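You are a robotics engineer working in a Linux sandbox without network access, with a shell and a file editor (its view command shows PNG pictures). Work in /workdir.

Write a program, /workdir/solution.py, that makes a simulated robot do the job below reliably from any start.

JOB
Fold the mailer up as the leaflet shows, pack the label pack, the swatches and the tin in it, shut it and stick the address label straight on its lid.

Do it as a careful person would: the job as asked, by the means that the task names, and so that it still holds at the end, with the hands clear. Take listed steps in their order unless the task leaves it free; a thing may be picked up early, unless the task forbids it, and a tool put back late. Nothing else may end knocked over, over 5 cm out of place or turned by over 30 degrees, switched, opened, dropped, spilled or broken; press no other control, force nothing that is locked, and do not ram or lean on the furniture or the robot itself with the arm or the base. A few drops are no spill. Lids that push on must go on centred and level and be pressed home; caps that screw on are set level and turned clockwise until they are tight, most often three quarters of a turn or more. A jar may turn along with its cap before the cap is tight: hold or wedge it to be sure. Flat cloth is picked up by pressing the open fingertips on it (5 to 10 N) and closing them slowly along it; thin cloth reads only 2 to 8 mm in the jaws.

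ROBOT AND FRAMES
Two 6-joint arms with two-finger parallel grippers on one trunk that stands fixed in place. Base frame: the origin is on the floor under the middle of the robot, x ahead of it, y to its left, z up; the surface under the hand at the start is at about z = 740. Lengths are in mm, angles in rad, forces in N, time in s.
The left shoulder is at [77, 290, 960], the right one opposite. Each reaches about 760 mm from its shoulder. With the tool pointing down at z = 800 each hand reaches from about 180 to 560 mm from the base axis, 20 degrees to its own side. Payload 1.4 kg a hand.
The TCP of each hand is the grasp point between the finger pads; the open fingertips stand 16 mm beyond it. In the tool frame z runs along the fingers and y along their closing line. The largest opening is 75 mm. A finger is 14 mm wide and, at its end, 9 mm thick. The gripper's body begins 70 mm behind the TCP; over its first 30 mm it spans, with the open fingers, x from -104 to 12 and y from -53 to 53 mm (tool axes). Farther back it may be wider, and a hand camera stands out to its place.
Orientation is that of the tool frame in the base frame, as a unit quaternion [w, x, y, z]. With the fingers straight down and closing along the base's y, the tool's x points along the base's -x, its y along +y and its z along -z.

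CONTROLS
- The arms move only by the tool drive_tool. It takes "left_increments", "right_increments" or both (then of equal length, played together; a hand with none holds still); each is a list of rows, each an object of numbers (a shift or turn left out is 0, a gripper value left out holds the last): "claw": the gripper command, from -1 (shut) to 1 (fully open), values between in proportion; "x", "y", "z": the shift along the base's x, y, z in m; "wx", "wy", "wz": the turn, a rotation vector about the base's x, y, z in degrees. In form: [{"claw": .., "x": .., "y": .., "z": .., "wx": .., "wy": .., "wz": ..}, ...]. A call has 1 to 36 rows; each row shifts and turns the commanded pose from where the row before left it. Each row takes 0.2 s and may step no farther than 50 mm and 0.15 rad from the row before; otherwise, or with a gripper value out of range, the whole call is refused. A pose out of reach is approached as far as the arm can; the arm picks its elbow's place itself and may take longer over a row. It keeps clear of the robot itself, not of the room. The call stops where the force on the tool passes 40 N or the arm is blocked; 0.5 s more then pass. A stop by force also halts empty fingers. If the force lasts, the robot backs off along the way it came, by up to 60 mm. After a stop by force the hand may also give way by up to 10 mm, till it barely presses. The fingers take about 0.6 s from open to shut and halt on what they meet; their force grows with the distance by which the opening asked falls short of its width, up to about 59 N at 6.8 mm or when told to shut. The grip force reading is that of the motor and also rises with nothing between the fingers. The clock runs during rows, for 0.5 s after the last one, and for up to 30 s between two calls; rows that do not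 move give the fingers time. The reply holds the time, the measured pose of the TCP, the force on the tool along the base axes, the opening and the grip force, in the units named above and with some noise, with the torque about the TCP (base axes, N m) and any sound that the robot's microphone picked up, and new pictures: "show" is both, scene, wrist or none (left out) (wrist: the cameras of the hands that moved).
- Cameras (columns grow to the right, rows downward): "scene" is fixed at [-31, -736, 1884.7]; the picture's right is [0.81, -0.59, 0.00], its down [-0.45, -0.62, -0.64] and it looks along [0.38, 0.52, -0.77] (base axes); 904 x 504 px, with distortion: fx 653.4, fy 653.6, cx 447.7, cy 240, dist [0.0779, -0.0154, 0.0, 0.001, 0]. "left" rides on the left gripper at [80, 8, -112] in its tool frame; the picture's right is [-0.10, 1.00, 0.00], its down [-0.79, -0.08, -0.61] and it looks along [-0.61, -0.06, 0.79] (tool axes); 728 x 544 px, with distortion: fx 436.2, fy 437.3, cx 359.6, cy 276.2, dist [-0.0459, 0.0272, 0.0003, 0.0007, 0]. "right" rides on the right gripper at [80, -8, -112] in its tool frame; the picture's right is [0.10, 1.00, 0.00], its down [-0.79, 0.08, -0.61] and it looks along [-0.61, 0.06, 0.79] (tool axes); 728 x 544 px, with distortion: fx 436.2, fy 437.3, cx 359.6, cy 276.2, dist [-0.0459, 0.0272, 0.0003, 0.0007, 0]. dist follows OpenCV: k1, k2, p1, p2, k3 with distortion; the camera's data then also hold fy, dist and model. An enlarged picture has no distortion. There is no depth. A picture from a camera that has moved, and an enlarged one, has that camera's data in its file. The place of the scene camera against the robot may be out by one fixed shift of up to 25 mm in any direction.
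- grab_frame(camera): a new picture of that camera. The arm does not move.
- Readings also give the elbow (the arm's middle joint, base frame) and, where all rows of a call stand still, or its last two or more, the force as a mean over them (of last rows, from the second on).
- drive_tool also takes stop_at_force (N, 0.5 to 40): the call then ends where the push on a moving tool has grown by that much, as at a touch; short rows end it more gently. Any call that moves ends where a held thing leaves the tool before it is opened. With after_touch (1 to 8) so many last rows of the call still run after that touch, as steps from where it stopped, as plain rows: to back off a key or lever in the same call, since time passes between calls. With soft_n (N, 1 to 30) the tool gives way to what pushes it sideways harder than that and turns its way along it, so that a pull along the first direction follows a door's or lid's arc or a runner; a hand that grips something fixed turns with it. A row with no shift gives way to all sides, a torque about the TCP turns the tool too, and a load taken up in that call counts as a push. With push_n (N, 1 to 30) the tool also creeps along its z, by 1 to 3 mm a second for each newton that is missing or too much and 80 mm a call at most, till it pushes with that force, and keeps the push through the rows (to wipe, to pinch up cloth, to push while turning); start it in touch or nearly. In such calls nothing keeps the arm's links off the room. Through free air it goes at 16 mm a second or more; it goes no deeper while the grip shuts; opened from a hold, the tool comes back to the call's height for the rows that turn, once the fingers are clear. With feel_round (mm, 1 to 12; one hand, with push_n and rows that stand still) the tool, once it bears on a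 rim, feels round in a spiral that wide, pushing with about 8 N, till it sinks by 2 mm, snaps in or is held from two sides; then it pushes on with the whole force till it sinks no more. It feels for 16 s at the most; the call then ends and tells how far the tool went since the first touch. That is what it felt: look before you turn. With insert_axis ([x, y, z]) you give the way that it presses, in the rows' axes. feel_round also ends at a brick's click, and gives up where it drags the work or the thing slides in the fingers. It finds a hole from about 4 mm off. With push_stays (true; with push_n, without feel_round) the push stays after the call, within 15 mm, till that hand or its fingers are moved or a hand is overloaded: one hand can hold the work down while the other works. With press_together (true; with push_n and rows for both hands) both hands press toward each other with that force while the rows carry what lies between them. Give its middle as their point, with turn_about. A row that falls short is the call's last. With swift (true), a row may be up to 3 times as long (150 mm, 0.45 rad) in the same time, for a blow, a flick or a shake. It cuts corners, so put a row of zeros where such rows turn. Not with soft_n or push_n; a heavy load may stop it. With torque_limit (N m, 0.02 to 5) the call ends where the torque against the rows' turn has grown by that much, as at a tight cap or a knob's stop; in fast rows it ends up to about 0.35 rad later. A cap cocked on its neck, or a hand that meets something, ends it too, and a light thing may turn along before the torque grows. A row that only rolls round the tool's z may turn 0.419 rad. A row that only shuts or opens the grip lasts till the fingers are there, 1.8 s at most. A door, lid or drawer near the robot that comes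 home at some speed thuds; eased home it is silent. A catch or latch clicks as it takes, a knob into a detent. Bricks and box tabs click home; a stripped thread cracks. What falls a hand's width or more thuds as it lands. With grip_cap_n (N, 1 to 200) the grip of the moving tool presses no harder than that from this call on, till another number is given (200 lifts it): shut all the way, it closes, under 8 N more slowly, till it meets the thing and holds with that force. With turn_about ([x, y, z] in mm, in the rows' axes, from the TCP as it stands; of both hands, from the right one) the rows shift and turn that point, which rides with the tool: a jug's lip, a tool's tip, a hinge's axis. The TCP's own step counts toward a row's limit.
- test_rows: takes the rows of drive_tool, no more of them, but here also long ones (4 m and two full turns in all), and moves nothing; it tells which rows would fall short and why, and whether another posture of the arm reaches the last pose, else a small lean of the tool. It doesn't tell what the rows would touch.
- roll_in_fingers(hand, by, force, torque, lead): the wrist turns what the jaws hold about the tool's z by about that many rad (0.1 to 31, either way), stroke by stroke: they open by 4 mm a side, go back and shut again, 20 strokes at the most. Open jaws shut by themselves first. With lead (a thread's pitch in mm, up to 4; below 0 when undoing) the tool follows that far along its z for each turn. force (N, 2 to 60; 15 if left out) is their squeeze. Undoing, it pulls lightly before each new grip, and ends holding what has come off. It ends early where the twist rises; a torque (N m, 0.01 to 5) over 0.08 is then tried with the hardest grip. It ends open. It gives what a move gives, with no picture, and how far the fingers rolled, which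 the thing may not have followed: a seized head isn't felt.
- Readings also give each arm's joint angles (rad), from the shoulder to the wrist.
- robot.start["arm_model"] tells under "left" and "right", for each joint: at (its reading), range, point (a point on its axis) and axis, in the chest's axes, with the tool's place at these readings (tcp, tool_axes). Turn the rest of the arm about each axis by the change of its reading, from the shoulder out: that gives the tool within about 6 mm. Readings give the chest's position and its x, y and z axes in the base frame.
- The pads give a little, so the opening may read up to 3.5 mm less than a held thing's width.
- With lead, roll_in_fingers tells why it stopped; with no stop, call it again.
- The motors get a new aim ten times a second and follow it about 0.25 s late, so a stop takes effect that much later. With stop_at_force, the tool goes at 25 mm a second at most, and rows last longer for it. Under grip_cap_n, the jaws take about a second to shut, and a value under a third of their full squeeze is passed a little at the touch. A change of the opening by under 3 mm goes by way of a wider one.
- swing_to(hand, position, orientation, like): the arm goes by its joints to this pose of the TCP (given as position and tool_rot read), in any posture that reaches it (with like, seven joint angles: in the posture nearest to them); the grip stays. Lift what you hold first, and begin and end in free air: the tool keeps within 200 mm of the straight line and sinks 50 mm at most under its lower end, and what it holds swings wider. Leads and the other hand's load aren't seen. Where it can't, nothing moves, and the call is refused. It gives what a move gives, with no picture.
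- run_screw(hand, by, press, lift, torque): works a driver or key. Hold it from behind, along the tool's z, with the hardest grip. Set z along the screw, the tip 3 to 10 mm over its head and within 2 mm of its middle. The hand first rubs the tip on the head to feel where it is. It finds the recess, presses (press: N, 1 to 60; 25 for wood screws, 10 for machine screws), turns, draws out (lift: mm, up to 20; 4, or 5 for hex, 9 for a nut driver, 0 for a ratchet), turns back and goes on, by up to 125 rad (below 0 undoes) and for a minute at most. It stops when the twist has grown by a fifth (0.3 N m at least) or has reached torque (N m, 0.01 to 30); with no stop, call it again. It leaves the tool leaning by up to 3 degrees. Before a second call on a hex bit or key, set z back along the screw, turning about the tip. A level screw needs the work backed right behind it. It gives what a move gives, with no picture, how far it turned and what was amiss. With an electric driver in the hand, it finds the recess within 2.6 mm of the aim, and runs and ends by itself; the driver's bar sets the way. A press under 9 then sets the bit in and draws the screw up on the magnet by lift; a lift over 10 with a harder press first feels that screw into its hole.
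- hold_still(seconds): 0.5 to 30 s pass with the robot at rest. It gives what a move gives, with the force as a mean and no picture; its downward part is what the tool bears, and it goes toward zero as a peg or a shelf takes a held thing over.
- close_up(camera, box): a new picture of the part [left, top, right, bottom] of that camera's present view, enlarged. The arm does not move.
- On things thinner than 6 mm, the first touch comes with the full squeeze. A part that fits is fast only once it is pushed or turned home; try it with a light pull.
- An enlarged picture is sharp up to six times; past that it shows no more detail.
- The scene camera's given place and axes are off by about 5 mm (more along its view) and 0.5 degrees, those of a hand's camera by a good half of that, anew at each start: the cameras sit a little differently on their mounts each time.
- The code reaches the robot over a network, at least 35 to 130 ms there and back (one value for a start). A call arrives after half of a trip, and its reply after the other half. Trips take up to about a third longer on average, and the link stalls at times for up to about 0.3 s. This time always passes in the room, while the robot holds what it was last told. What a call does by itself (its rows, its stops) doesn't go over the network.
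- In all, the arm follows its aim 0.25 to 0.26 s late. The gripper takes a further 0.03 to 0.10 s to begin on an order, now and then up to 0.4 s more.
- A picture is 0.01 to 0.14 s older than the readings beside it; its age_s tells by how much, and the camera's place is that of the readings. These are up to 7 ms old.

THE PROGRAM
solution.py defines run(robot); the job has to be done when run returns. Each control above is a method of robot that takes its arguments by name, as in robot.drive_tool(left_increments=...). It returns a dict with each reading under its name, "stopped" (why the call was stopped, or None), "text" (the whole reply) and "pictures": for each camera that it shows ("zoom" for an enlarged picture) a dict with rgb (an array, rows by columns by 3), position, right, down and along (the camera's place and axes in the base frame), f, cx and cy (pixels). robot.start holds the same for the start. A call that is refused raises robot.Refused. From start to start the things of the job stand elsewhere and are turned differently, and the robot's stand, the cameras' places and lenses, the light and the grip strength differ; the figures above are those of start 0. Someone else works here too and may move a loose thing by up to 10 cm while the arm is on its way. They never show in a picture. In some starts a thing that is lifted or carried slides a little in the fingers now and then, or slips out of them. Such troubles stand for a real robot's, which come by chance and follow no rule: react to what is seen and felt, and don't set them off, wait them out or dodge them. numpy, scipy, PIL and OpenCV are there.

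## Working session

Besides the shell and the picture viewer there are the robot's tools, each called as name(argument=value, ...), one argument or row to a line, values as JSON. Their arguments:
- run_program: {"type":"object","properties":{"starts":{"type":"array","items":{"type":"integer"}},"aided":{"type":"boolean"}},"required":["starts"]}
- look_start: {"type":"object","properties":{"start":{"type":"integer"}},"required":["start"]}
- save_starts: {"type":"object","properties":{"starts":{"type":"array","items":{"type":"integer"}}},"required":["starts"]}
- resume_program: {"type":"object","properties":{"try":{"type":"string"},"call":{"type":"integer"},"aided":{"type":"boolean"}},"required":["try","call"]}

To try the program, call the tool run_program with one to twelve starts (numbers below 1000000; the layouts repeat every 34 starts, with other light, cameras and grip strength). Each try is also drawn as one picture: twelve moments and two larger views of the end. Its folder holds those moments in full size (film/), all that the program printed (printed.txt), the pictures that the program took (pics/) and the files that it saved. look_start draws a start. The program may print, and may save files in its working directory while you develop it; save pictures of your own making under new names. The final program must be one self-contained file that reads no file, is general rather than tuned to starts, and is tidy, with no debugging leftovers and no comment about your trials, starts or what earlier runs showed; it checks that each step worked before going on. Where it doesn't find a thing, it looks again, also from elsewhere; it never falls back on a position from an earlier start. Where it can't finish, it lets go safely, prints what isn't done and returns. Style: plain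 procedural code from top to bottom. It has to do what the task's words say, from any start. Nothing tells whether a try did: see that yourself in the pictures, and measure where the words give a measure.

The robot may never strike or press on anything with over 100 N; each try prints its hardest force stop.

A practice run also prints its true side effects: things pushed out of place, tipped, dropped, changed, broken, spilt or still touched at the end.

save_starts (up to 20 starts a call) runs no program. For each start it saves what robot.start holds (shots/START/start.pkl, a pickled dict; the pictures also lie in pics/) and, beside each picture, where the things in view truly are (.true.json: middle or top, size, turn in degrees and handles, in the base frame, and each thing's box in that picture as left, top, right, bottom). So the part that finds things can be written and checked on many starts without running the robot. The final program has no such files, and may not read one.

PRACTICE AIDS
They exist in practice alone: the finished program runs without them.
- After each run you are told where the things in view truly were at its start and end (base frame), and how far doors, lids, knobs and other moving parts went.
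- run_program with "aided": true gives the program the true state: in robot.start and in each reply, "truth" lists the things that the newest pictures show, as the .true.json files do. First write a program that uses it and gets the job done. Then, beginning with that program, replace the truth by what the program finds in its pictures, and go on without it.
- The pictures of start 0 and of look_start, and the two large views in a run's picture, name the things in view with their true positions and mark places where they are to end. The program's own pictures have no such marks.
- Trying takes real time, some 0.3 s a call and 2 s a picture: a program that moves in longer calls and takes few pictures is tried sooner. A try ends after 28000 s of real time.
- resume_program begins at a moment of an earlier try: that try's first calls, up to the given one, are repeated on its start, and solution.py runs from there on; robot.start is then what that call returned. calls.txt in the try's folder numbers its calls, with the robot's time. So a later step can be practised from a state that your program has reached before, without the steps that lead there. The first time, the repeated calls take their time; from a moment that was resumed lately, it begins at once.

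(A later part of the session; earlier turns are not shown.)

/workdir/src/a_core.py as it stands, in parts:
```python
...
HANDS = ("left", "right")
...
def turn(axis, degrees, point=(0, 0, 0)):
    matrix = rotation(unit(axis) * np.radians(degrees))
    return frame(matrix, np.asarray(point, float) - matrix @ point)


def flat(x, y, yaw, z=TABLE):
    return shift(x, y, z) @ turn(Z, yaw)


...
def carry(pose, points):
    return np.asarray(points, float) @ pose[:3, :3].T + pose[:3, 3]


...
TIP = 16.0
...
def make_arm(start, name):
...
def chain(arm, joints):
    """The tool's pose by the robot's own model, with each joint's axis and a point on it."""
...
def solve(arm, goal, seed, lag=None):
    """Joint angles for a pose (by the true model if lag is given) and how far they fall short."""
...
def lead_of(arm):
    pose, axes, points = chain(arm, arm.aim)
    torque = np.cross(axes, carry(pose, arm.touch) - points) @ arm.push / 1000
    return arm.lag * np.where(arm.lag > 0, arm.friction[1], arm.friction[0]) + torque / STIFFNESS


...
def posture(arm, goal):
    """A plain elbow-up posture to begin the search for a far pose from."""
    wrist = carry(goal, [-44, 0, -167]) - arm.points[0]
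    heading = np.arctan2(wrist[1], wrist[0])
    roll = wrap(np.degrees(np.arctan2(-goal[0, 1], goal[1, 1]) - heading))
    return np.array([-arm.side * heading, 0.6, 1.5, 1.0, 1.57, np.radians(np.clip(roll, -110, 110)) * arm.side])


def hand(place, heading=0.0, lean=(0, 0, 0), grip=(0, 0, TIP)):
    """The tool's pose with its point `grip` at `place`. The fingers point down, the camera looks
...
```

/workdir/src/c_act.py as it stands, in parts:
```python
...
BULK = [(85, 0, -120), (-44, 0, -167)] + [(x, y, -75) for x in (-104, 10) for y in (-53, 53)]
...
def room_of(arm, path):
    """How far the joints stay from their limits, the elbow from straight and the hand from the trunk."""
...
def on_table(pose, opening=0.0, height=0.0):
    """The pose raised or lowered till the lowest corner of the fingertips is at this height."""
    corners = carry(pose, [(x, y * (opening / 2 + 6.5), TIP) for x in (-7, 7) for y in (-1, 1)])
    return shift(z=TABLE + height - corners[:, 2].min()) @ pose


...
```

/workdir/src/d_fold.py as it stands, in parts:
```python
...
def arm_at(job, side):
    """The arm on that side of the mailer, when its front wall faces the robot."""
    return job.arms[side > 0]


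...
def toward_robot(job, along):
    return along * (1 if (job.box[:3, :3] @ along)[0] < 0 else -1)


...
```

View /workdir/runs/091_start22/film.png

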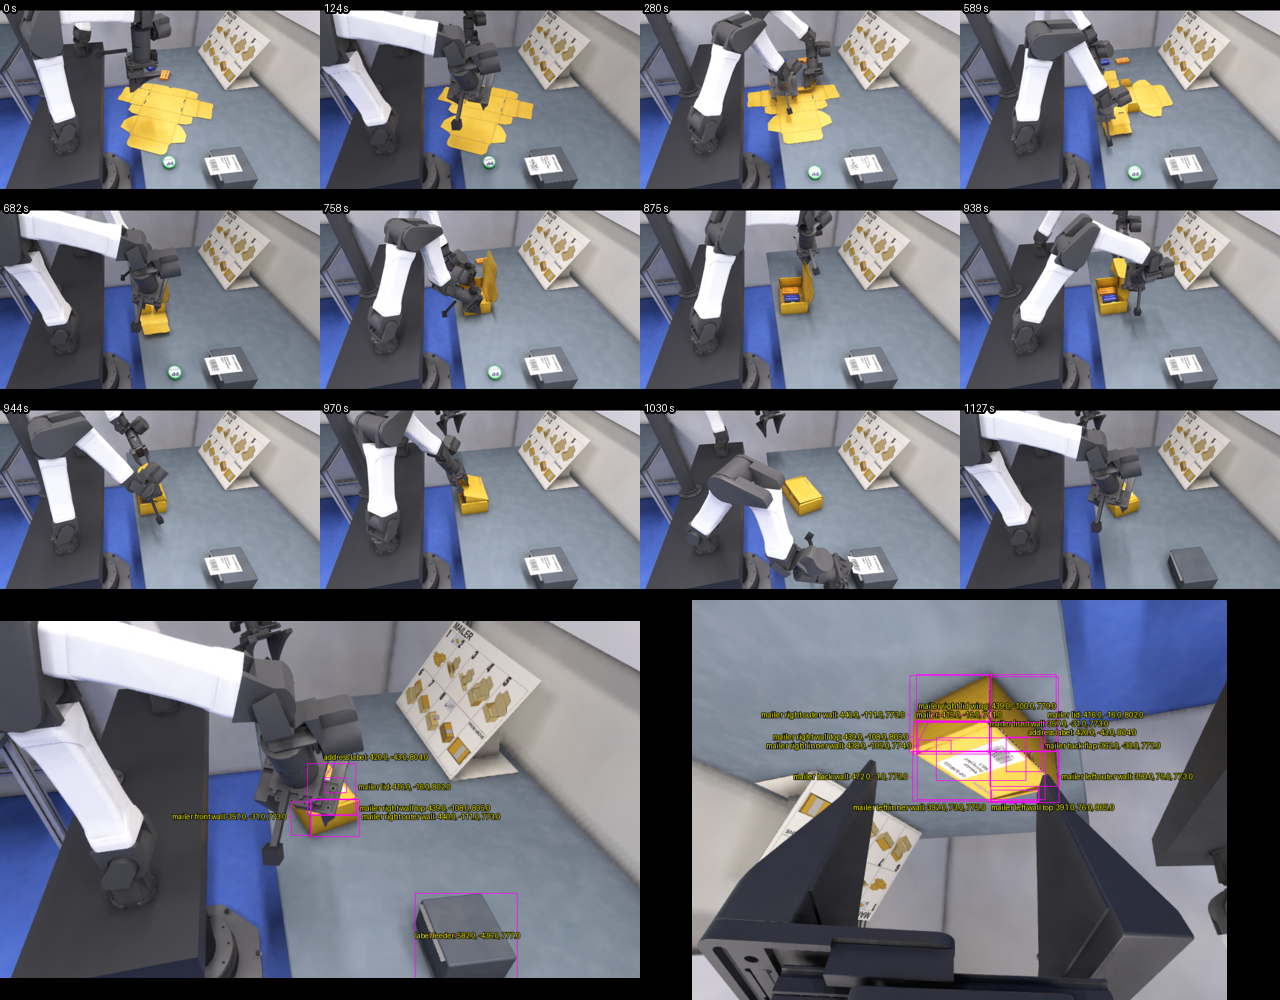

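```bash
cd /workdir && cat tools/rc.py; cat tools/feas.py | head -50; cat dr; python3 -W ignore tools/rc.py 091_start30 183 190 r; grep -n "^18[5-8]\b" runs/091_start30/calls.txt | cut -c1-200
```

```text
"""rc.py RUN FROM TO [hand]: tip place, error and force in the box frame of the last observation"""
exec(open('/workdir/tools/views.py').read())
def every(p):
    f=open(p,'rb')
    try:
        while 1: yield pickle.load(f)
    except EOFError: return
run=glob.glob(f'/workdir/runs/{sys.argv[1]}*')[0]; a,b=map(int,sys.argv[2:4])
S=[s for s in every(run+'/states.pkl') if s[0]<=a] if os.path.exists(run+'/states.pkl') else []
if S: I=inverse(S[-1][3])
else: I=inverse(flat(*eval(os.environ['BOX'])))
rows={}
for n,name,cmd,aim,q,lag,push,F,M,P in every(run+'/rec.pkl'):
    if a<=n<=b and (len(sys.argv)<5 or name[0]==sys.argv[4]): rows.setdefault(n,{})[name]=f'{name[0]} tip{carry(I@P,TIP*Z).round().astype(int)} push{(I[:3,:3]@push).round().astype(int)} F{(I[:3,:3]@F).round().astype(int)} w{cmd:.1f}'
for n,r in rows.items(): print(n,'  '.join(r.values()))
exec(open('/workdir/tools/views.py').read())
st=pickle.load(open('/workdir/shots/7/start.pkl','rb'))
REC=[]
def move(job,*pairs,**k):
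    for arm,path in zip(pairs[0::2],pairs[1::2]):
        for w in (path if isinstance(path,list) else [path]):
            p=getattr(w,'pose',w); o=getattr(w,'opening',None)
            if o is not None: arm.opening=o
            if not np.allclose(p,arm.goal): REC.append((arm,p,arm.opening))
            arm.goal=arm.pose=p; arm.width=arm.opening
swing=move
def observe(job,*names,**k):
    for n in names: job.angles[n]=90 if job.angles[n]>17 else 0 if n=='back' else 22
def LAB(job): pass
def fresh(box):
    job=SimpleNamespace(arms=[make_arm(st,n) for n in HANDS],clicks=1,box=flat(*box),angles={k:0. for k in PANELS})
    for a in job.arms: a.goal=a.pose=rest_pose(a); a.force=np.array([30,0,0]); a.width=75
    return job
def room(box,f,angles={}):
    job=fresh(box); job.angles.update(angles); REC.clear(); f(job); r=9
    for a in job.arms:
        P=[p for b,p,o in REC if b is a]
        if P: r=min(r,room_of(a,P))
    return r
#!/bin/bash
cd /workdir; export OMP_NUM_THREADS=1
for n in "$@"; do (JOB=/workdir/v/job$n.pkl python3 -W ignore tools/dry.py $n 2>&1 | grep -E '!!|EXC|time|rror|Trouble' | sed 's/STAGES.//' | tail -12 > /tmp/dr$n.txt) & done; wait
for n in "$@"; do echo "# $n"; cat /tmp/dr$n.txt; done
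183 r tip[196   0  74] push[0 0 0] F[0 1 1] w74.9
184 r tip[197  -1  12] push[0 0 0] F[1 0 1] w74.9
185 r tip[194   1  13] push[0 0 0] F[0 2 0] w74.9
186 r tip[198  -2   4] push[  0   0 -12] F[-1  0 15] w74.8
187 r tip[199  -2   3] push[  0   0 -12] F[ 0  0 18] w61.7
188 r tip[200  -2   3] push[  0   0 -22] F[ 0  1 20] w61.7
189 r tip[199  -2   3] push[  0   0 -22] F[ 1 -1 18] w61.7
190 r tip[197   0   5] push[  0   0 -22] F[ 2 -1  6] w60.8
185:185 352.9 s drive_tool
186:186 354.4 s drive_tool
187:187 360.2 s drive_tool
188:188 361.2 s drive_tool
```

```bash
cd /workdir && cat tools/dry.py; cat tools/plan.py
```

```text
"""Kinematic dry run of solution.py: reach, joint limits, table and hand-hand clearance."""
import sys,pickle,json,os,copy,numpy as np
from scipy.spatial import cKDTree
s=int(sys.argv[1]) if len(sys.argv)>1 else 7
G={'__name__':'sol'};exec(compile(open('/workdir/solution.py').read(),'solution.py','exec'),G);globals().update({k:v for k,v in G.items() if not k.startswith('__')})
st=pickle.load(open(f'/workdir/shots/{s}/start.pkl','rb'))
st['truth']=json.load(open(f'/workdir/shots/{s}/pics/000_scene.true.json'))['things']
def cloud(a,q,w):
    T,ax,pt=chain(a,q);P=[]
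    for b in gripper_blocks(w):
        for i in range(len(b)):
            for j in range(i): P.append(np.linspace(b[i],b[j],7))
    P=[np.c_[carry(T,np.vstack(P)),np.zeros(sum(map(len,P)))]]
    def cap(p,q,r): P.append(np.c_[np.linspace(p,q,10),np.full(10,r)])
    cap(carry(T,[-44,0,-110]),carry(T,[-44,0,-175]),30);cap(carry(T,[0,0,-120]),carry(T,[80,0,-120]),8);cap(carry(T,[82,0,-120]),carry(T,[83,0,-120]),20)
    wc=carry(T,[-44,0,-167]);o=unit(np.cross(ax[3],unit(pt[3]-wc)));o*=np.sign(o@(pt[4]-wc))
    cap(wc,wc+o*62,35);cap(wc,pt[3],38);cap(pt[3],pt[2]+Z*40,40);cap(pt[2],pt[1],42)
    return np.vstack(P)
FEED=None
if 'JOB' in os.environ: FEED=inverse(pickle.load(open(os.environ['JOB'],'rb'))['things']['address label']@shift(0,30,-75))
class Mock:
    class Refused(Exception): pass
    def __init__(m):
        m.start=st;m.a={h:make_arm(st,h) for h in HANDS};m.q={h:m.a[h].zero.copy() for h in HANDS};m.c={h:m.a[h].zero.copy() for h in HANDS};m.T={h:m.a[h].tool.copy() for h in HANDS};m.w={h:75. for h in HANDS};m.t=0;m.n=0;m.hist=[]
    def rep(m,**k):
        r={'stopped':None,'text':'','time':m.t,'pictures':{}}
        for h in HANDS:
            T=chain(m.a[h],m.q[h])[0];x,y,z,w=Rotation.from_matrix(T[:3,:3]).as_quat()
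            r.update({h+'_position':list(T[:3,3]),h+'_tool_rot':[w,x,y,z],h+'_joint angles':list(np.insert(m.q[h],2,0)),h+'_width':max(m.w[h],2),h+'_wrist_force':[0,0,0],h+'_grasp_force':0,h+'_moment':[0,0,0]})
        r.update(k);return r
    def sync(m):
        job=G.get('DRYJOB')
        if job:
            for a in job.arms: m.q[a.name]=a.joints.copy();m.c[a.name]=a.command.copy();m.T[a.name]=chain(a,a.command)[0];m.w[a.name]=a.opening
            G['DRYJOB']=None
    def swing_to(m,hand,position,orientation): m.sync();m.T[hand]=chain(m.a[hand],m.q[hand])[0];return m.rep()
    def drive_tool(m,**k):
        import traceback;fn='/'.join(f.name for f in traceback.extract_stack() if f.name not in('<module>','run','move','send','g','drive_tool','swing'));m.sync();n=len(k.get('left_increments') or k.get('right_increments'));dm=999;zm=999;lim=''
        for i in range(n):
            for h in HANDS:
                if h+'_increments' in k:
                    r=k[h+'_increments'][i];T=m.T[h];m.T[h]=T=frame(rotation(np.radians([r['wx'],r['wy'],r['wz']]))@T[:3,:3],T[:3,3]+1000*np.array([r['x'],r['y'],r['z']]));m.w[h]=(r['claw']+1)*37.5
                    m.c[h],e=solve(m.a[h],T,m.c[h]);m.q[h]=np.clip(m.q[h],m.c[h]-FRICTION[1],m.c[h]+FRICTION[0])
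                    mg=np.minimum(m.c[h]-m.a[h].limits[:,0],m.a[h].limits[:,1]-m.c[h]);mg[2]=min(m.c[h][2]-0.35,3.05-m.c[h][2])
                    if mg.min()<0.08: lim=f' LIMIT {h} j{mg.argmin()+1} {mg.min():.2f}'
            m.t+=.2
            if i%2==0 or i==n-1:
                A,B=[cloud(m.a[h],m.q[h],m.w[h]) for h in HANDS]
                A2,B2=A[::3],B[::3];D=(np.linalg.norm(A2[:,None,:3]-B2[None,:,:3],axis=2)-A2[:,None,3]-B2[None,:,3]);d=D.min()
                if d<dm: dm=d;ij=np.unravel_index(D.argmin(),D.shape);wh=' '.join(str(np.round(carry(inverse(chain(m.a[h],m.q[h])[0]),C[k,:3])).astype(int)) for h,C,k in zip(HANDS,(A2,B2),ij))
                for h,C in zip(HANDS,(A,B)):
                    body=np.linalg.norm(C[:,:3]-chain(m.a[h],m.q[h])[0][:3,3],axis=1)>50
                    zm=min(zm,(C[body,2]-C[body,3]).min()-740)
                    pl=((C[:,0]-C[:,3]<140)&(C[:,2]-C[:,3]<905)&(C[:,2]+C[:,3]>850))[:-10]
                    if pl.any(): lim+=' PLATE'
                    if FEED is not None and 'peel' not in fn:
                        Q=np.abs(carry(FEED,C[:,:3]))-(60,59,75); g=(np.linalg.norm(np.maximum(Q,0),axis=1)-C[:,3]).min()
                        if g<12: lim=f' FEEDER {h} {g:.0f}'
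        m.t+=.6
        if dm<24 or (zm<8 and 'pinch_up' not in fn) or lim: G['LOG'](f'!! {fn} hands {dm:.0f} {wh if dm<24 else str()} table {zm:.0f}{lim[:30]}')
        return m.rep()
    def hold_still(m,**k): return m.rep()
    def grab_frame(m,camera): return {'text':'','pictures':{camera:dict(st['pictures'][camera],rgb=st['pictures'][camera]['rgb']*0)}}
    def close_up(m,camera,box): return {'text':'','pictures':{'zoom':dict(st['pictures'][camera],rgb=st['pictures'][camera]['rgb']*0)}}
os.makedirs(f'/tmp/dry{s}',exist_ok=True);os.chdir(f'/tmp/dry{s}');os.system(f'rm -f /tmp/dry{s}/*')
_L=G['LOAD']
def L2(robot,path):
    job=_L(robot,path);G['DRYJOB']=job;robot.a={a.name:a for a in job.arms};robot.sync();return job
G['LOAD']=L2;G['DRY']=True;G['STIFFNESS']=STIFFNESS*1e6
m=Mock()
try: G['run'](m)
finally:
    os.system("grep '!!' log.txt | cut -c1-150 | tail -30; tail -1 log.txt | cut -c1-60");print('time',round(m.t))
exec(open('/workdir/tools/views.py').read())
ims=[]
for run in sys.argv[1:]:
    job=mkjob(run); job.angles={}; job.things={}; V=[mkview(job,r) for r in records(run)[:22]]
    ck=f'/workdir/v/cal_{run}.pkl'
    if os.path.exists(ck):
        job.box,E,job.things=pickle.load(open(ck,'rb'))
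        for a,e in zip(job.arms,E): a.error=e
        for v in V: v.camera=camera_of(v)
    else:
        learn_arms(job,V); job.things={n:find_thing(job,V,n) for n in THINGS}; pickle.dump((job.box,[a.error for a in job.arms],job.things),open(ck,'wb'))
    L=job.things['address label']
    if L[:2,1]@(L[:2,3]-job.arms[1].points[0][:2])<0: job.things['address label']=L@turn(Z,180)
    t=time.time(); plan_places(job,V); t=time.time()-t
    pickle.dump({k:v for k,v in job.__dict__.items() if k not in('robot','arms','sightings')},open(f'/workdir/v/job{run.split("start")[1]}.pkl','wb'))
    im=np.full((*job.swept.shape,3),200,np.uint8); im[job.swept<0]=(240,220,150); im[job.clearance<0]=(90,90,90); im[(job.swept<0)&(job.clearance<0)]=(255,0,0); im[job.edge//STEP]=(0,0,255)
    for P,c in((job.box,(0,0,0)),(job.first,(0,150,0)),(job.second,(200,0,200))): cv2.polylines(im,[plan_cell(carry(P,np.c_[OUTLINE,OUTLINE[:,0]*0]),STEP)],True,c,1)
    o=''
    for n,w in PACKED.items():
        a=job.arms[w.hand]; p=job.things[n][:3,3]; sp=parking_spot(job,a,n); cv2.circle(im,tuple(map(int,plan_cell(p,STEP))),8,(0,0,0),1)
        ok=value_at(job.swept,p)>min(62,value_at(job.swept,sp)-12) and grasp_for(job,a,n,[w.lean])[0] is not None
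        if not ok: o+=f' {n[0]}:{value_at(job.swept,p):.0f}->{value_at(job.swept,sp):.0f} lean {grasp_for(job,a,n,(0,15,28,38,45))[1]}'; job.things[n]=flat(*sp[:2],0); cv2.circle(im,tuple(map(int,plan_cell(sp,STEP))),8,(0,120,255),2)
    print(run,f'{t:.1f}s edge',job.edge,'first',job.first[:2,3],round(yaw_of(job.first)),job.bulge,'second',job.second[:2,3],round(yaw_of(job.second)),o)
    im=im[::-1,::-1].copy(); cv2.putText(im,run[9:],(3,15),0,.5,(255,255,255),2); ims.append(im)
sheet(ims,min(len(ims),3),(450,289))
```

```bash
cd /workdir && cat tools/views.py; cat > /tmp/b1.py <<'E'
exec(open('/workdir/tools/views.py').read())
def every(p):
    f=open(p,'rb')
    try:
        while 1: yield pickle.load(f)
    except EOFError: return
st=pickle.load(open('/workdir/runs/091_start30/start.pkl','rb'))
A={n:make_arm(st,n) for n in HANDS}
for n,name,cmd,aim,q,lag,push,F,M,P in every('/workdir/runs/091_start30/rec.pkl'):
    if n in(188,203,248,289,303) and name=='right':
        for t,j in(('q',q),('aim',aim)):
            T,ax,pt=chain(A[name],j)
            print(n,t,np.round(j,2),'tcp',T[:3,3].round(),'z',T[:3,2].round(2)*100,'B',carry(T,BULK).round().astype(int).tolist(),'j',pt[2:5].round().astype(int).tolist())
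E
python3 -W ignore /tmp/b1.py; grep -n "def gripper_blocks" -A14 src/b_vis.py
```

```text
"""exec this: loads src, gives load(run) -> (start, job, views)"""
import pickle,glob,sys,time,os,numpy as np
exec(''.join(open(f).read() for f in sorted(glob.glob('/workdir/src/[a-w]_*.py'))))
np.set_printoptions(suppress=True,linewidth=200,precision=1)
def LOG(*a): print(*a)
def MARK(*a): pass
def records(run):
    f=open(f'/workdir/runs/{run}/views.pkl','rb'); out=[]
    try:
        while 1: out.append(pickle.load(f))
    except EOFError: return out
def mkjob(run):
    st=pickle.load(open(f'/workdir/runs/{run}/start.pkl','rb'))
    return SimpleNamespace(arms=[make_arm(st,n) for n in HANDS],sightings=[],placings=[],clicks=0)
def mkview(job,r,errors=False):
    pic=dict(r['picture'],rgb=cv2.imdecode(r['png'],1))
    for a,s in zip(job.arms,r['arms']):
        a.joints,a.lag,a.width=s['joints'],s['lag'],s['width']; a.aim=a.joints
        if errors: a.error=s['error']
        a.pose=true_pose(a,a.joints,a.lag)
    job.robot=SimpleNamespace(grab_frame=lambda camera:{'pictures':{camera:pic}})
    v=hand_view(job,job.arms[r['name']=='right']); v.rec=r; return v
def sheet(ims,cols,size,path='/workdir/v/a.png'):
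    ims=[cv2.resize(i,size,interpolation=cv2.INTER_AREA) for i in ims]; ims+=[ims[0]*0]*(-len(ims)%cols)
    cv2.imwrite(path,np.vstack([np.hstack(ims[i:i+cols]) for i in range(0,len(ims),cols)])[:,:,::-1])
188 q [0.6 0.4 2.3 0.1 1.7 0.8] tcp [ 329. -124.  757.] z [ 30.   1. -95.] B [[214, -107, 846], [319, -135, 929], [393, -199, 855], [414, -96, 863], [286, -175, 821], [308, -71, 829]] j [[172, -229, 1199], [303, -146, 1000], [352, -115, 939]]
188 aim [0.8 0.9 1.5 1.1 2.1 1. ] tcp [ 333. -107.  779.] z [ 17. -60. -78.] B [[230, -32, 853], [347, -8, 920], [412, -108, 893], [430, -23, 832], [301, -104, 866], [319, -19, 805]] j [[218, -140, 1126], [366, 10, 988], [373, 17, 905]]
203 q [0.6 0.5 2.2 0.2 1.7 0.8] tcp [ 332. -116.  757.] z [ 30.   1. -95.] B [[216, -101, 847], [323, -128, 929], [397, -190, 855], [417, -87, 862], [290, -167, 822], [310, -63, 829]] j [[175, -225, 1196], [307, -138, 1000], [355, -107, 938]]
203 aim [0.8 0.9 1.4 1.2 2.1 1. ] tcp [336. -99. 780.] z [ 17. -60. -78.] B [[233, -25, 854], [350, 0, 921], [416, -99, 894], [433, -14, 833], [305, -96, 867], [322, -11, 806]] j [[219, -136, 1122], [369, 19, 990], [376, 26, 906]]
248 q [0.6 0.4 2.3 0.2 1.7 0.8] tcp [ 328. -123.  757.] z [ 30.   2. -95.] B [[213, -107, 847], [319, -135, 929], [393, -198, 855], [414, -94, 863], [286, -173, 822], [307, -70, 830]] j [[172, -229, 1199], [303, -145, 1000], [352, -114, 939]]
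248 aim [0.8 0.9 1.5 1.1 2.1 1. ] tcp [ 333. -104.  779.] z [ 18. -59. -78.] B [[229, -32, 852], [346, -5, 920], [413, -103, 893], [429, -18, 832], [302, -102, 865], [318, -17, 805]] j [[217, -138, 1126], [364, 13, 988], [371, 21, 905]]
289 q [0.6 0.5 2.2 0.2 1.7 0.8] tcp [ 332. -119.  757.] z [ 30.   1. -95.] B [[216, -102, 846], [323, -130, 929], [396, -193, 854], [417, -89, 862], [289, -169, 821], [310, -66, 829]] j [[175, -226, 1197], [307, -140, 999], [355, -109, 938]]
289 aim [0.8 0.9 1.5 1.1 2.1 1. ] tcp [ 335. -102.  780.] z [ 18. -59. -78.] B [[231, -29, 854], [347, -3, 921], [415, -101, 894], [431, -16, 833], [304, -100, 867], [320, -14, 806]] j [[218, -137, 1125], [366, 16, 990], [373, 23, 907]]
303 q [0.6 0.5 2.2 0.2 1.7 0.8] tcp [ 333. -116.  756.] z [ 30.   1. -95.] B [[218, -100, 846], [325, -127, 928], [398, -190, 854], [418, -86, 861], [291, -167, 821], [312, -63, 828]] j [[177, -224, 1195], [309, -137, 999], [357, -106, 937]]
303 aim [0.8 0.9 1.4 1.1 2.1 1. ] tcp [338. -96. 779.] z [ 19. -59. -78.] B [[232, -25, 853], [348, 3, 920], [417, -95, 893], [432, -9, 832], [306, -95, 866], [321, -9, 805]] j [[218, -134, 1121], [367, 21, 989], [374, 29, 906]]
36:def gripper_blocks(opening):
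37-    """Convex blocks that hold the fingers and the plate that carries them, in the tool's frame."""
38-    finger = [(7, 16, 3), (-7, 16, 3), (7, -12, 8.5), (-32, -12, 8.5), (7, -35, 15), (-52, -35, 15)]
39-    root = [(7, -35, 15), (-52, -35, 15), (7, -64, 23), (-104, -55, 23), (-104, -64, 23)]
40-    blocks = [np.array([(x, side * (opening / 2 + t), z) for x, z, thick in part for t in (0, thick)])
41-              for side in (-1, 1) for part in (finger, root)]
42-    half = max(47, opening / 2 + 23)
43-    return blocks + [np.array([(x, y, z) for x in (-104, 10) for y in (-half, half) for z in (-58, -90)])]
44-
45-
46-def paint_hull(mask, pixels):
47-    cv2.fillConvexPoly(mask, cv2.convexHull(np.round(pixels).astype(np.int32)), 1)
48-
49-
50-def grown(mask, margin):
```

```bash
cd /workdir && cat > /tmp/b2.py <<'E'
exec(open('/workdir/tools/views.py').read())
for run,box in(('091_start30',(375,69,-101)),('091_start4',(358,70,-99)),('091_start4',(365,70,-88)),('091_start4',(365,30,-100)),('091_start4',(365,0,-100)),('091_start4',(365,-70,-82))):
  job,_=pickle.load(open(f'/workdir/runs/{run}/ck_b.pkl','rb')); job.box=flat(*box)
  for side in (1,-1):
    arm=arm_at(job,side); edge=np.array([side*228.2,0,0]); out=side*X; across=np.cross(out,Z); span=66; angle=40; heading=90
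    inner = -np.sign(hand((0, 0, 0), heading)[:3, 1] @ out); o=''
    for lean in (-10,0,10,20,28):
        pose = hand(edge - out * span / 2, heading, toward_robot(job, across) * lean)
        pose = on_table(job.box @ turn(across, -3, edge) @ pose, span + 10, 1)
        pivot = carry(pose, (0, inner * (span / 2 + 3), TIP)); P=[pose, turn(job.box[:3, :3] @ across, angle + 3, pivot) @ pose]
        arm.aim=solve(arm,pose,posture(arm,pose),arm.lag)[0]; arm.push=-22*Z; arm.touch=np.array([0,inner*37,TIP]); c=arm.aim+lead_of(arm)
        j2=solve(arm,P[1],arm.aim)[0]
        o+=f' | {lean}: room {room_of(arm,P):.2f} lens {carry(pose,BULK[0])[0]:.0f}>{carry(chain(arm,c)[0],BULK[0])[0]:.0f} j5 {j2[4]:.2f}'
    print(box,side,o)
print(np.round(arm.limits,2).tolist())
E
python3 -W ignore /tmp/b2.py; python3 -W ignore tools/rc.py 091_start4 158 200 r | head -20
```

```text
(375, 69, -101) 1  | -10: room -1.21 lens 277>276 j5 1.87 | 0: room 0.03 lens 253>241 j5 1.98 | 10: room 0.18 lens 231>206 j5 2.10 | 20: room 0.28 lens 213>172 j5 2.22 | 28: room 0.20 lens 201>147 j5 2.32
(375, 69, -101) -1  | -10: room 0.35 lens 355>355 j5 2.19 | 0: room 0.65 lens 330>318 j5 2.25 | 10: room 0.80 lens 308>280 j5 2.29 | 20: room 0.70 lens 289>242 j5 2.31 | 28: room 0.63 lens 277>212 j5 2.32
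(358, 70, -99) 1  | -10: room -0.98 lens 267>262 j5 1.88 | 0: room 0.08 lens 242>227 j5 1.99 | 10: room 0.22 lens 220>190 j5 2.11 | 20: room 0.21 lens 202>156 j5 2.23 | 28: room 0.13 lens 190>131 j5 2.33
(358, 70, -99) -1  | -10: room 0.39 lens 330>332 j5 2.18 | 0: room 0.66 lens 306>296 j5 2.23 | 10: room 0.66 lens 284>258 j5 2.29 | 20: room 0.55 lens 265>220 j5 2.33 | 28: room 0.48 lens 252>191 j5 2.35
(365, 70, -88) 1  | -10: room -1.43 lens 312>311 j5 2.00 | 0: room 0.09 lens 287>274 j5 2.10 | 10: room 0.32 lens 265>236 j5 2.20 | 20: room 0.49 lens 246>199 j5 2.31 | 28: room 0.41 lens 233>171 j5 2.39
(365, 70, -88) -1  | -10: room 0.32 lens 298>301 j5 2.10 | 0: room 0.54 lens 273>263 j5 2.18 | 10: room 0.54 lens 251>224 j5 2.26 | 20: room 0.41 lens 232>186 j5 2.34 | 28: room 0.33 lens 219>157 j5 2.39
(365, 30, -100) 1  | -10: room 0.04 lens 271>267 j5 1.92 | 0: room 0.19 lens 246>230 j5 2.02 | 10: room 0.34 lens 224>193 j5 2.14 | 20: room 0.24 lens 206>157 j5 2.25 | 28: room 0.16 lens 194>131 j5 2.35
(365, 30, -100) -1  | -10: room 0.24 lens 341>340 j5 2.15 | 0: room 0.52 lens 316>304 j5 2.22 | 10: room 0.72 lens 294>266 j5 2.28 | 20: room 0.61 lens 275>228 j5 2.33 | 28: room 0.54 lens 263>199 j5 2.37
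(365, 0, -100) 1  | -10: room 0.12 lens 271>268 j5 1.95 | 0: room 0.28 lens 246>231 j5 2.05 | 10: room 0.36 lens 224>193 j5 2.16 | 20: room 0.24 lens 206>155 j5 2.27 | 28: room 0.16 lens 194>128 j5 2.36
(365, 0, -100) -1  | -10: room 0.14 lens 341>338 j5 2.13 | 0: room 0.42 lens 316>302 j5 2.20 | 10: room 0.70 lens 294>264 j5 2.27 | 20: room 0.61 lens 275>226 j5 2.34 | 28: room 0.54 lens 263>198 j5 2.38
(365, -70, -82) 1  | -10: room 0.36 lens 334>335 j5 2.17 | 0: room 0.64 lens 309>298 j5 2.23 | 10: room 0.69 lens 287>259 j5 2.29 | 20: room 0.58 lens 268>220 j5 2.33 | 28: room 0.51 lens 255>191 j5 2.35
(365, -70, -82) -1  | -10: room -1.11 lens 277>268 j5 1.90 | 0: room 0.06 lens 253>233 j5 2.01 | 10: room 0.22 lens 231>197 j5 2.12 | 20: room 0.28 lens 212>163 j5 2.24 | 28: room 0.20 lens 200>138 j5 2.34
[[-2.58, 3.02], [-1.54, 2.06], [0.03, 3.05], [-1.54, 1.54], [0.03, 3.11], [-2.06, 2.06]]
158 r tip[193  -3  72] push[0 0 0] F[0 1 0] w75.0
159 r tip[195  -4  12] push[0 0 0] F[0 0 1] w75.0
160 r tip[193  -2  12] push[0 0 0] F[ 0  0 -1] w75.0
161 r tip[194   2  13] push[0 0 0] F[-1  1 -2] w75.0
162 r tip[195   0  13] push[0 0 0] F[-1  1 -1] w75.0
163 r tip[198  -2   3] push[  0   0 -12] F[-2  0 14] w74.6
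164 r tip[201  -2   2] push[  0   0 -12] F[ 0  1 18] w58.6
165 r tip[189  -3  20] push[  0   0 -22] F[ 2 -1 20] w56.8
166 r tip[189   4  96] push[0 0 0] F[1 0 0] w74.9
167 r tip[353  34 211] push[0 0 0] F[0 2 1] w74.9
168 r tip[351  36 212] push[0 0 0] F[0 2 1] w74.9
171 r tip[198  -4  71] push[0 0 0] F[0 1 2] w74.9
172 r tip[199  -3  11] push[0 0 0] F[0 1 1] w74.9
173 r tip[199  -3  10] push[0 0 0] F[ 0 -1 -1] w74.9
174 r tip[199  -3  11] push[0 0 0] F[ 0  0 -2] w74.9
175 r tip[196   0  15] push[0 0 0] F[-1  0 -2] w74.9
176 r tip[199  -3   3] push[  0   0 -12] F[-2  1 19] w74.7
177 r tip[200  -3   4] push[  0   0 -12] F[0 0 4] w65.9
178 r tip[200  -3   4] push[  0   0 -12] F[ 1 -1  2] w65.7
179 r tip[200  -2   4] push[  0   0 -12] F[0 0 2] w65.8
```

```bash
cd /workdir && cat src/b_vis.py src/b_wthings.py
```

```text
# ---------------------------------------------------------------- pictures

CUBE = np.array([(x, y, z) for x in (-0.5, 0.5) for y in (-0.5, 0.5) for z in (-0.5, 0.5)])


def camera_pose(picture):
    axes = np.array([picture["right"], picture["down"], picture["along"]]).T
    return frame(Rotation.from_matrix(axes).as_matrix(), picture["position"])


def project(picture, camera, points):
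    local = (points - camera[:3, 3]) @ camera[:3, :3]
    depth = np.maximum(local[..., 2], 1e-3)
    x, y = np.clip(local[..., 0] / depth, -3, 3), np.clip(local[..., 1] / depth, -3, 3)
    if "dist" in picture:
        k1, k2, p1, p2, k3 = picture["dist"]
        r = np.minimum(x * x + y * y, 1.5)
        gain = 1 + k1 * r + k2 * r ** 2 + k3 * r ** 3
        x, y = (x * gain + 2 * p1 * x * y + p2 * (r + 2 * x * x),
                y * gain + p1 * (r + 2 * y * y) + 2 * p2 * x * y)
    return np.stack([picture["f"] * x + picture["cx"],
                     picture.get("fy", picture["f"]) * y + picture["cy"]], -1)


def sample(image, pixels, outside=np.nan):
    pixels = pixels.astype(np.float32)
    return cv2.remap(image, pixels[..., 0], pixels[..., 1], cv2.INTER_LINEAR,
                     borderMode=cv2.BORDER_CONSTANT, borderValue=(outside,) * 3)


def yellowness(rgb):
    rgb = rgb.astype(np.float32)
    return np.minimum(rgb[..., 0], rgb[..., 1] * 1.15) - rgb[..., 2]


def gripper_blocks(opening):
    """Convex blocks that hold the fingers and the plate that carries them, in the tool's frame."""
    finger = [(7, 16, 3), (-7, 16, 3), (7, -12, 8.5), (-32, -12, 8.5), (7, -35, 15), (-52, -35, 15)]
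    root = [(7, -35, 15), (-52, -35, 15), (7, -64, 23), (-104, -55, 23), (-104, -64, 23)]
    blocks = [np.array([(x, side * (opening / 2 + t), z) for x, z, thick in part for t in (0, thick)])
              for side in (-1, 1) for part in (finger, root)]
    half = max(47, opening / 2 + 23)
    return blocks + [np.array([(x, y, z) for x in (-104, 10) for y in (-half, half) for z in (-58, -90)])]


def paint_hull(mask, pixels):
    cv2.fillConvexPoly(mask, cv2.convexHull(np.round(pixels).astype(np.int32)), 1)


def grown(mask, margin):
    return cv2.dilate(mask.astype(np.uint8), np.ones((2 * margin + 1,) * 2, np.uint8)) > 0


def arms_in_picture(job, picture, camera):
    """The part of a hand's picture that the grippers and the arms may cover."""
    mask = np.zeros(picture["rgb"].shape[:2], np.uint8)
    for arm in job.arms:
        joints = chain(arm, arm.joints)[2]
        wrist, lens, roll = carry(arm.pose, [(-44, 0, -167), (82, 0, -120), (-44, 0, -110)])
        links = [(joints[1], joints[2], 55), (joints[2], joints[3], 55), (joints[3], wrist, 55),
                 (wrist, wrist, 90), (wrist, roll, 38), (roll, lens, 24)]
        for first, second, radius in links if np.linalg.norm(lens - camera[:3, 3]) > 30 else []:
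            for place in np.linspace(first, second, 9):
                ball = place + radius * 1.15 * np.vstack([np.eye(3), -np.eye(3), CUBE * 1.15])
                if carry(inverse(camera), ball)[:, 2].min() > 5:
                    paint_hull(mask, project(picture, camera, ball))
        for block in gripper_blocks(arm.width):
            if carry(inverse(camera) @ arm.pose, block)[:, 2].max() > 5:
                paint_hull(mask, project(picture, camera, carry(arm.pose, block)))
    return grown(mask, 7)


def lens_of(arm, error=None):
    error = arm.error if error is None else error
    return frame(rotation(error[12:15]), error[15:18]) @ arm.lens


def camera_of(view):
    return true_pose(view.arm, view.joints, view.lag) @ lens_of(view.arm)


def hand_view(job, arm):
    picture = job.robot.grab_frame(camera=arm.name)["pictures"][arm.name]
    arm.joints = solve(arm, camera_pose(picture) @ inverse(arm.lens), arm.joints)[0]
    arm.pose = true_pose(arm, arm.joints, arm.lag)
    view = SimpleNamespace(picture=picture, arm=arm, joints=arm.joints, lag=arm.lag, tints=tints(picture["rgb"]))
    view.camera = camera_of(view)
    view.hidden = arms_in_picture(job, picture, view.camera)
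    return view


def look(job, *arms):
    """Views from these hands, once they have come to rest."""
    take_readings(job, job.robot.hold_still(seconds=0.8))
    return [hand_view(job, arm) for arm in arms]


def tints(rgb):
    """How much each pixel is of a colour, whatever the exposure."""
    red, green, blue = cv2.GaussianBlur(rgb.astype(np.float32), (0, 0), 0.7).transpose(2, 0, 1)
    return {"warm": (np.minimum(red, 1.15 * green) - blue) / (red + 25), "orange": (red - green) / (red + 25),
            "blue": (blue - green) / (blue + 25), "green": (green - np.maximum(red, blue)) / (green + 25),
            "peach": (red - green) / (np.abs(red - blue) + 12) * (red > blue + 20),
            "white": np.minimum(np.minimum(red, green), blue) / 255}


def floor_plan(step):
    """Points of the table's plane in front of the robot; rows run along x and columns along y."""
    x, y = np.meshgrid(np.arange(0, 900, step), np.arange(-700, 700, step), indexing="ij")
    return np.stack([x, y, np.full(x.shape, TABLE)], -1)


def plan_cell(points, step):
    return np.round((np.asarray(points)[..., 1::-1] + (700, 0)) / step).astype(np.int32)


def from_above(view, image, step):
    """An image of a view laid on the table's plane, with NaN where the view doesn't show the plane."""
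    rays = floor_plan(step) - view.camera[:3, 3]
    image = np.where(view.hidden, np.nan, image).astype(np.float32)
    result = sample(image, project(view.picture, view.camera, floor_plan(step)))
    length = np.linalg.norm(rays, axis=-1)
    result[(rays @ view.camera[:3, 2] < 0.6 * length) | (rays[..., 2] > -0.3 * length)] = np.nan
    return result


# ---------------------------------------------------------------- the blank

# Half of the outline. The mailer's x runs along its long side, its y toward the lid.
HALF_OUTLINE = [
    (0, -110.8), (5, -112.2), (9, -116.2), (11, -121.6), (95, -121.6), (95, -119.8), (124.6, -117.5),
    (149.3, -103.7), (149.3, -66), (145.4, -62.2), (95.5, -62.2), (95.5, -59), (98.3, -59), (103, -60.2),
    (161.3, -60.2), (161.3, -56), (168, -55.8), (228.2, -53), (228.2, -42), (231, -40), (231, -22),
    (228.2, -20), (228.2, 20), (231, 22), (231, 40), (228.2, 42), (228.2, 53), (168, 55.8), (161.3, 56),
    (161.3, 60.2), (103, 60.2), (98.3, 59), (95.5, 59), (95.5, 62.2), (145.4, 62.2), (149.3, 66),
    (149.3, 103.7), (124.6, 117.5), (95, 119.8), (95, 121.8), (87.3, 121.8), (87.3, 124.6), (95, 125.6),
    (104, 129.6), (114, 136.7), (122, 146.2), (132, 159.3), (140.4, 172.6), (140.4, 210.6), (87.3, 229.4),
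    (87.3, 236.2), (82.2, 236.2), (82.2, 271.3), (80.5, 278.3), (75.5, 286.3), (68, 290.8), (60, 292.6)]
OUTLINE = np.array(HALF_OUTLINE + [(-x, y) for x, y in HALF_OUTLINE[:0:-1]], float)
SLOTS = [np.array([(x - 2.3, y - 12.3), (x - 2.3, y + 12.3), (x + 2.3, y + 12.3), (x + 2.3, y - 12.3)])
         for x in (-91.3, 91.3) for y in (-30.9, 30.9)]


def edge_points(polygons, height, step=4):
    points, directions = [], []
    for polygon in polygons:
        for a, b in zip(polygon, np.roll(polygon, -1, 0)):
            length = np.linalg.norm(b - a)
            if length > 7:
                for t in np.linspace(2.5 / length, 1 - 2.5 / length, max(1, int(length / step))):
                    points.append([*(a + (b - a) * t), height])
                    directions.append([*((b - a) / length), 0])
    return np.array(points), np.array(directions)


BLANK_EDGE = edge_points([OUTLINE] + SLOTS, CARD)


def find_edges(view, score, camera, points, directions, reach, least=25):
    """For model points on an edge, the nearby place in the picture where the score drops across it."""
    pixels = project(view.picture, camera, points)
    along = project(view.picture, camera, points + directions * 0.5) - pixels
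    along /= np.linalg.norm(along, axis=1)[:, None] + 1e-9
    normals = np.c_[-along[:, 1], along[:, 0]]
    offsets = np.arange(-reach - 1, reach + 1.01, 0.5)
    values = sample(score, pixels[:, None] + normals[:, None] * offsets[None, :, None])
    drops, offsets = np.nan_to_num(values[:, :-4] - values[:, 4:]), offsets[2:-2]
    best = np.argmax(np.minimum(drops, 1.8 * least) * (1 - 0.5 * np.abs(offsets) / reach) + drops * 0.05, 1)
    weights = (np.abs(offsets - offsets[best][:, None]) <= 2.1) * np.maximum(drops, 0) ** 2
    found = pixels + normals * ((weights * offsets).sum(1) / (weights.sum(1) + 1e-9))[:, None]
    visible = np.isfinite(values[:, values.shape[1] // 2])
    return found, normals, visible & (drops[np.arange(len(best)), best] > least), visible


def card_score(view):
    score = cv2.GaussianBlur(yellowness(view.picture["rgb"]), (0, 0), 0.7)
    score[view.hidden] = np.nan
    return score


def see_blank(view, blank, reaches=(40, 30, 20, 12, 8, 5, 3, 3)):
    """Fit the flat blank's outline in one picture. Gives the camera's pose in the blank's frame,
    the weight of that fit, and the share of the outline in view that was found."""
    points, directions = BLANK_EDGE
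    score, camera = card_score(view), inverse(blank) @ view.camera
    sizes = np.array([0.1] * 3 + [1e-4] * 3)

    def nudged(change):
        return camera @ frame(rotation(change[3:]), change[:3])

    for reach in reaches:
        found, normals, good, visible = find_edges(view, score, camera, points, directions, reach)
        if good.sum() < 40:
            return camera, np.zeros((6, 6)), 0.0
        for _ in range(3):
            pixels = project(view.picture, camera, points[good])
            miss = ((found[good] - pixels) * normals[good]).sum(1)
            slope = np.stack([((project(view.picture, nudged(change), points[good]) - pixels)
                               * normals[good]).sum(1) for change in np.diag(sizes)], 1) / sizes
            trust = 1 / (1 + (5 * miss / reach) ** 2)
            weight = slope.T @ (slope * trust[:, None])
            damping = np.diag([1e-2] * 3 + [1e3] * 3) * reach
            camera = nudged(np.linalg.solve(weight + damping, slope.T @ (trust * miss)))
    return camera, weight, (np.abs(miss) < 1).sum() / visible.sum()


def note_blank(job, view):
    """Keep a hand's view of the blank for the calibration."""
    camera, weight, share = see_blank(view, job.box)
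    if share < 0.5:
        return False
    spread = np.linalg.inv(weight + 1e-6 * np.eye(6)) + np.diag([0.5] * 3 + [0.002] * 3) ** 2
    job.sightings.append(SimpleNamespace(arm=view.arm, joints=view.joints, lag=view.lag, camera=camera,
                                         root=np.linalg.cholesky(np.linalg.inv(spread)).T,
                                         placing=len(job.placings) - 1))
    return True


def search_blank(views, step=6):
    """Where the blank's shape best covers the card that these views show."""
    plans = np.array([from_above(view, np.sign(view.tints["warm"] - 0.22), step) for view in views])
    plan = np.nansum(plans, 0) / np.maximum(np.isfinite(plans).sum(0), 1)
    plan = np.pad(plan.astype(np.float32), 50)
    found = []
    for yaw in range(0, 360, 3):
        shape = np.zeros((101, 101), np.float32)
        corners = carry(turn(Z, yaw), np.c_[OUTLINE, np.zeros(len(OUTLINE))])[:, 1::-1] / step + 50
        cv2.fillPoly(shape, [np.round(corners * 16).astype(np.int32)], 1, shift=4)
        _, cover, _, (column, row) = cv2.minMaxLoc(cv2.matchTemplate(plan, shape, cv2.TM_CCORR))
        found.append((cover, *floor_plan(step)[row, column, :2], yaw))
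    return flat(*max(found)[1:])


def learn_arms(job, views):
    """Find the blank in these views and fit the arms' errors to them."""
    job.sightings, job.placings = [], []
    for arm in job.arms:
        fits = [(view, search_blank([view])) for view in views
                if view.arm is arm and (view.tints["warm"] > 0.22).mean() > 0.08 and view.camera[2, 3] > 1000]
        fits = [(see_blank(view, blank), view, blank) for view, blank in fits]
        if not fits:
            return False
        _, view, job.box = max(fits, key=lambda fit: fit[0][2] * np.sqrt(fit[0][1][0, 0]))
        job.placings = job.placings or [np.array([*job.box[:2, 3], yaw_of(job.box)])]
        if not note_blank(job, view):
            return False
    for _ in range(3):
        misfit = calibrate(job)
        job.sightings = []
        for view in views:
            view.camera = camera_of(view)
            note_blank(job, view)
    misfit = calibrate(job)
    for view in views:
        view.camera = camera_of(view)
    return misfit < 2.5 and all(sum(seen.arm is arm for seen in job.sightings) >= 5 for arm in job.arms)


def calibrate(job):
    """Fit both arms' errors and the blank's places to all sightings so far. Gives the misfit."""
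    count = 2 * len(ERROR_SPREAD)

    def miss_of(seen, values):
        error = values[:count].reshape(2, -1)[HANDS.index(seen.arm.name)] * ERROR_SPREAD
        model = true_pose(seen.arm, seen.joints, seen.lag, error) @ lens_of(seen.arm, error)
        gap = inverse(flat(*values[count:].reshape(-1, 3)[seen.placing]) @ seen.camera) @ model
        return seen.root @ np.r_[gap[:3, 3], rotation_vector(gap[:3, :3])]

    values = np.r_[np.ravel([arm.error / ERROR_SPREAD for arm in job.arms]), np.ravel(job.placings)]
    for _ in range(3):
        weight = np.diag(np.r_[np.ones(count), np.full(len(values) - count, 1e-4)])
        pull, misses = np.r_[-values[:count], np.zeros(len(values) - count)], []
        for seen in job.sightings:
            own = np.r_[HANDS.index(seen.arm.name) * count // 2 + np.arange(count // 2),
                        count + 3 * seen.placing + np.arange(3)]
            miss = miss_of(seen, values)
            slope = np.stack([miss_of(seen, values + nudge) - miss for nudge in np.eye(len(values))[own] / 100], 1) * 100
            misses.append(np.sqrt(np.mean(miss ** 2)))
            trust = min(1, 3 / misses[-1])
            weight[np.ix_(own, own)] += trust * slope.T @ slope
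            pull[own] -= trust * slope.T @ miss
        values = values + np.linalg.solve(weight, pull)
    job.placings = list(values[count:].reshape(-1, 3))
    job.box = flat(*job.placings[-1])
    for arm, error in zip(job.arms, values[:count].reshape(2, -1)):
        arm.error = error * ERROR_SPREAD
        arm.pose = true_pose(arm, arm.joints, arm.lag)
        arm.goal = true_pose(arm, arm.aim, arm.lag)
    return np.median(misses)
# ---------------------------------------------------------------- the loose things

LABEL_SIZE = (60.0, 105.0, 0.0)
LABEL_HEIGHT = 815.0
RING = np.array([(np.cos(angle), np.sin(angle)) for angle in np.radians(np.arange(0, 360, 10))])
THINGS = {
    "label pack": SimpleNamespace(
        corners=(CUBE + Z / 2) * (80, 45, 16), width=45, height=TABLE,
        levels=[("warm", 0.25), ("orange", 0.12)] + [("peach", level) for level in (0.14, 0.2, 0.26, 0.32, 0.38, 0.45)]),
    "swatches": SimpleNamespace(
        corners=(CUBE + Z / 2) * (75, 42, 17), width=42, height=TABLE, levels=[("blue", 0.2), ("blue", 0.32)]),
    "tin": SimpleNamespace(
        corners=np.array([(*spoke * 24.5, z) for spoke in RING for z in (0, 17)]), width=49, height=TABLE,
        levels=[("green", 0.05), ("green", 0.12)]),
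    "address label": SimpleNamespace(
        corners=CUBE * LABEL_SIZE, width=0, height=LABEL_HEIGHT,
        levels=[("white", level) for level in (0.45, 0.55, 0.65, 0.75, 0.85, 0.93)])}


def point_on_plane(view, pixel, height):
    picture, camera = view.picture, view.camera
    ray = camera[:3, :3] @ [(pixel[0] - picture["cx"]) / picture["f"], (pixel[1] - picture["cy"]) / picture["f"], 1]
    return camera[:3, 3] + ray * (height - camera[2, 3]) / min(ray[2], -0.05)


def patches(view, levels, hidden):
    """The rims of the patches of a colour, and which of their points lie in plain view."""
    cut_off = grown(np.pad(hidden[1:-1, 1:-1], 1, constant_values=True), 3)
    for tint, level in levels:
        mask = ((view.tints[tint] > level) & ~hidden).astype(np.uint8)
        if tint == "white":
            mask = cv2.morphologyEx(mask, cv2.MORPH_CLOSE, np.ones((5, 5), np.uint8))
            mask = cv2.morphologyEx(mask, cv2.MORPH_OPEN, cv2.getStructuringElement(cv2.MORPH_ELLIPSE, (9, 9)))
        for rim in cv2.findContours(mask, cv2.RETR_EXTERNAL, cv2.CHAIN_APPROX_NONE)[0]:
            if len(rim) > 70:
                yield rim[:, 0], ~cut_off[rim[:, 0, 1], rim[:, 0, 0]]


def fit_thing(view, corners, height, rim, plain):
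    """Fit a convex thing that lies level to a patch. Gives its pose and a measure of doubt in mm."""
    middle = point_on_plane(view, rim.mean(0), height + corners[:, 2].mean())
    scale = np.linalg.norm(middle - view.camera[:3, 3]) / view.picture["f"]
    usable = plain[np.argmax(rim @ RING.T, 0)]
    extents = (rim @ RING.T).max(0) + 0.5

    def outline(values):
        return project(view.picture, view.camera, carry(flat(*values, height), corners))

    def misses(values):
        return ((outline(values) @ RING.T).max(0) - extents)[usable] * scale

    areas = [cv2.contourArea(cv2.convexHull(points.astype(np.float32))) for points in (rim, outline([*middle[:2], 0]))]
    if usable.mean() < 0.6 or not 0.55 < areas[0] / areas[1] < 1.5:
        return None, np.inf
    guess = min(([*middle[:2], yaw] for yaw in range(0, 180, 15)), key=lambda values: np.abs(misses(values)).sum())
    fit = least_squares(misses, guess, loss="soft_l1", max_nfev=15)
    return flat(*fit.x, height), np.sqrt(np.mean(fit.fun ** 2)) + 4 * (1 - usable.mean()) + scale


def mailer_in_picture(job, view):
    mask = np.zeros(view.hidden.shape, np.uint8)
    for name, panel in PANELS.items():
        corners = np.array([(x, y, z) for x, y in panel.outline for z in (0, CARD)])
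        paint_hull(mask, project(view.picture, view.camera, carry(job.box @ panel_pose(name, job.angles), corners)))
    return grown(mask, 3)


def find_thing(job, views, name, near=(450, 0), within=650, height=None, doubt=4.5):
    """The pose of a loose thing, or None. With a height it is looked for on the mailer, else beside it."""
    thing, found = THINGS[name], [(doubt, None)]
    for view in views:
        hidden = view.hidden | mailer_in_picture(job, view) if height is None else view.hidden
        for rim, plain in patches(view, thing.levels, hidden):
            place = point_on_plane(view, rim.mean(0), height or thing.height)
            if np.linalg.norm(place[:2] - np.asarray(near)[:2]) < within and place[0] < 790:
                found.append(fit_thing(view, thing.corners, height or thing.height, rim, plain)[::-1])
    return min(found, key=lambda fit: fit[0])[1]


# ---------------------------------------------------------------- the room on the table

STEP = 4


def map_table(job, views):
    """Which cells of the floor plan show the table's colour or the card, and where its front edge is."""
    blank = np.zeros(floor_plan(STEP).shape[:2], np.uint8)
    cv2.fillPoly(blank, [plan_cell(carry(job.box, np.c_[OUTLINE, np.zeros(len(OUTLINE))]), STEP)], 1)
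    around = grown(blank, 12) & ~grown(blank, 3)
    votes, floor = np.zeros((2, *blank.shape)), np.zeros((2, *blank.shape))
    for arm in job.arms:
        own = [view for view in views if view.arm is arm]
        colours = np.array([[from_above(view, view.tints[tint], STEP) for tint in ("orange", "blue")] for view in own])
        usual = np.nanmedian(colours[:, :, around], axis=(0, 2))
        change = colours - usual[:, None, None]
        votes += [(np.linalg.norm(change, axis=1) < 0.07).sum(0), np.isfinite(change[:, 0]).sum(0)]
        floor += [(change[:, 1] > 0.15).sum(0), np.isfinite(change[:, 0]).sum(0)]
    table = cv2.medianBlur(((votes[0] > 0.3 * votes[1]) | grown(blank, 2)).astype(np.uint8), 5)
    middle = slice(*plan_cell([(0, -300), (0, 300)], STEP)[:, 0])
    rows = floor[0, :, middle].sum(1) - votes[0, :, middle].sum(1)
    return table, max(150, STEP * int(np.argmax(np.cumsum(rows[:450 // STEP])) + 1))
```

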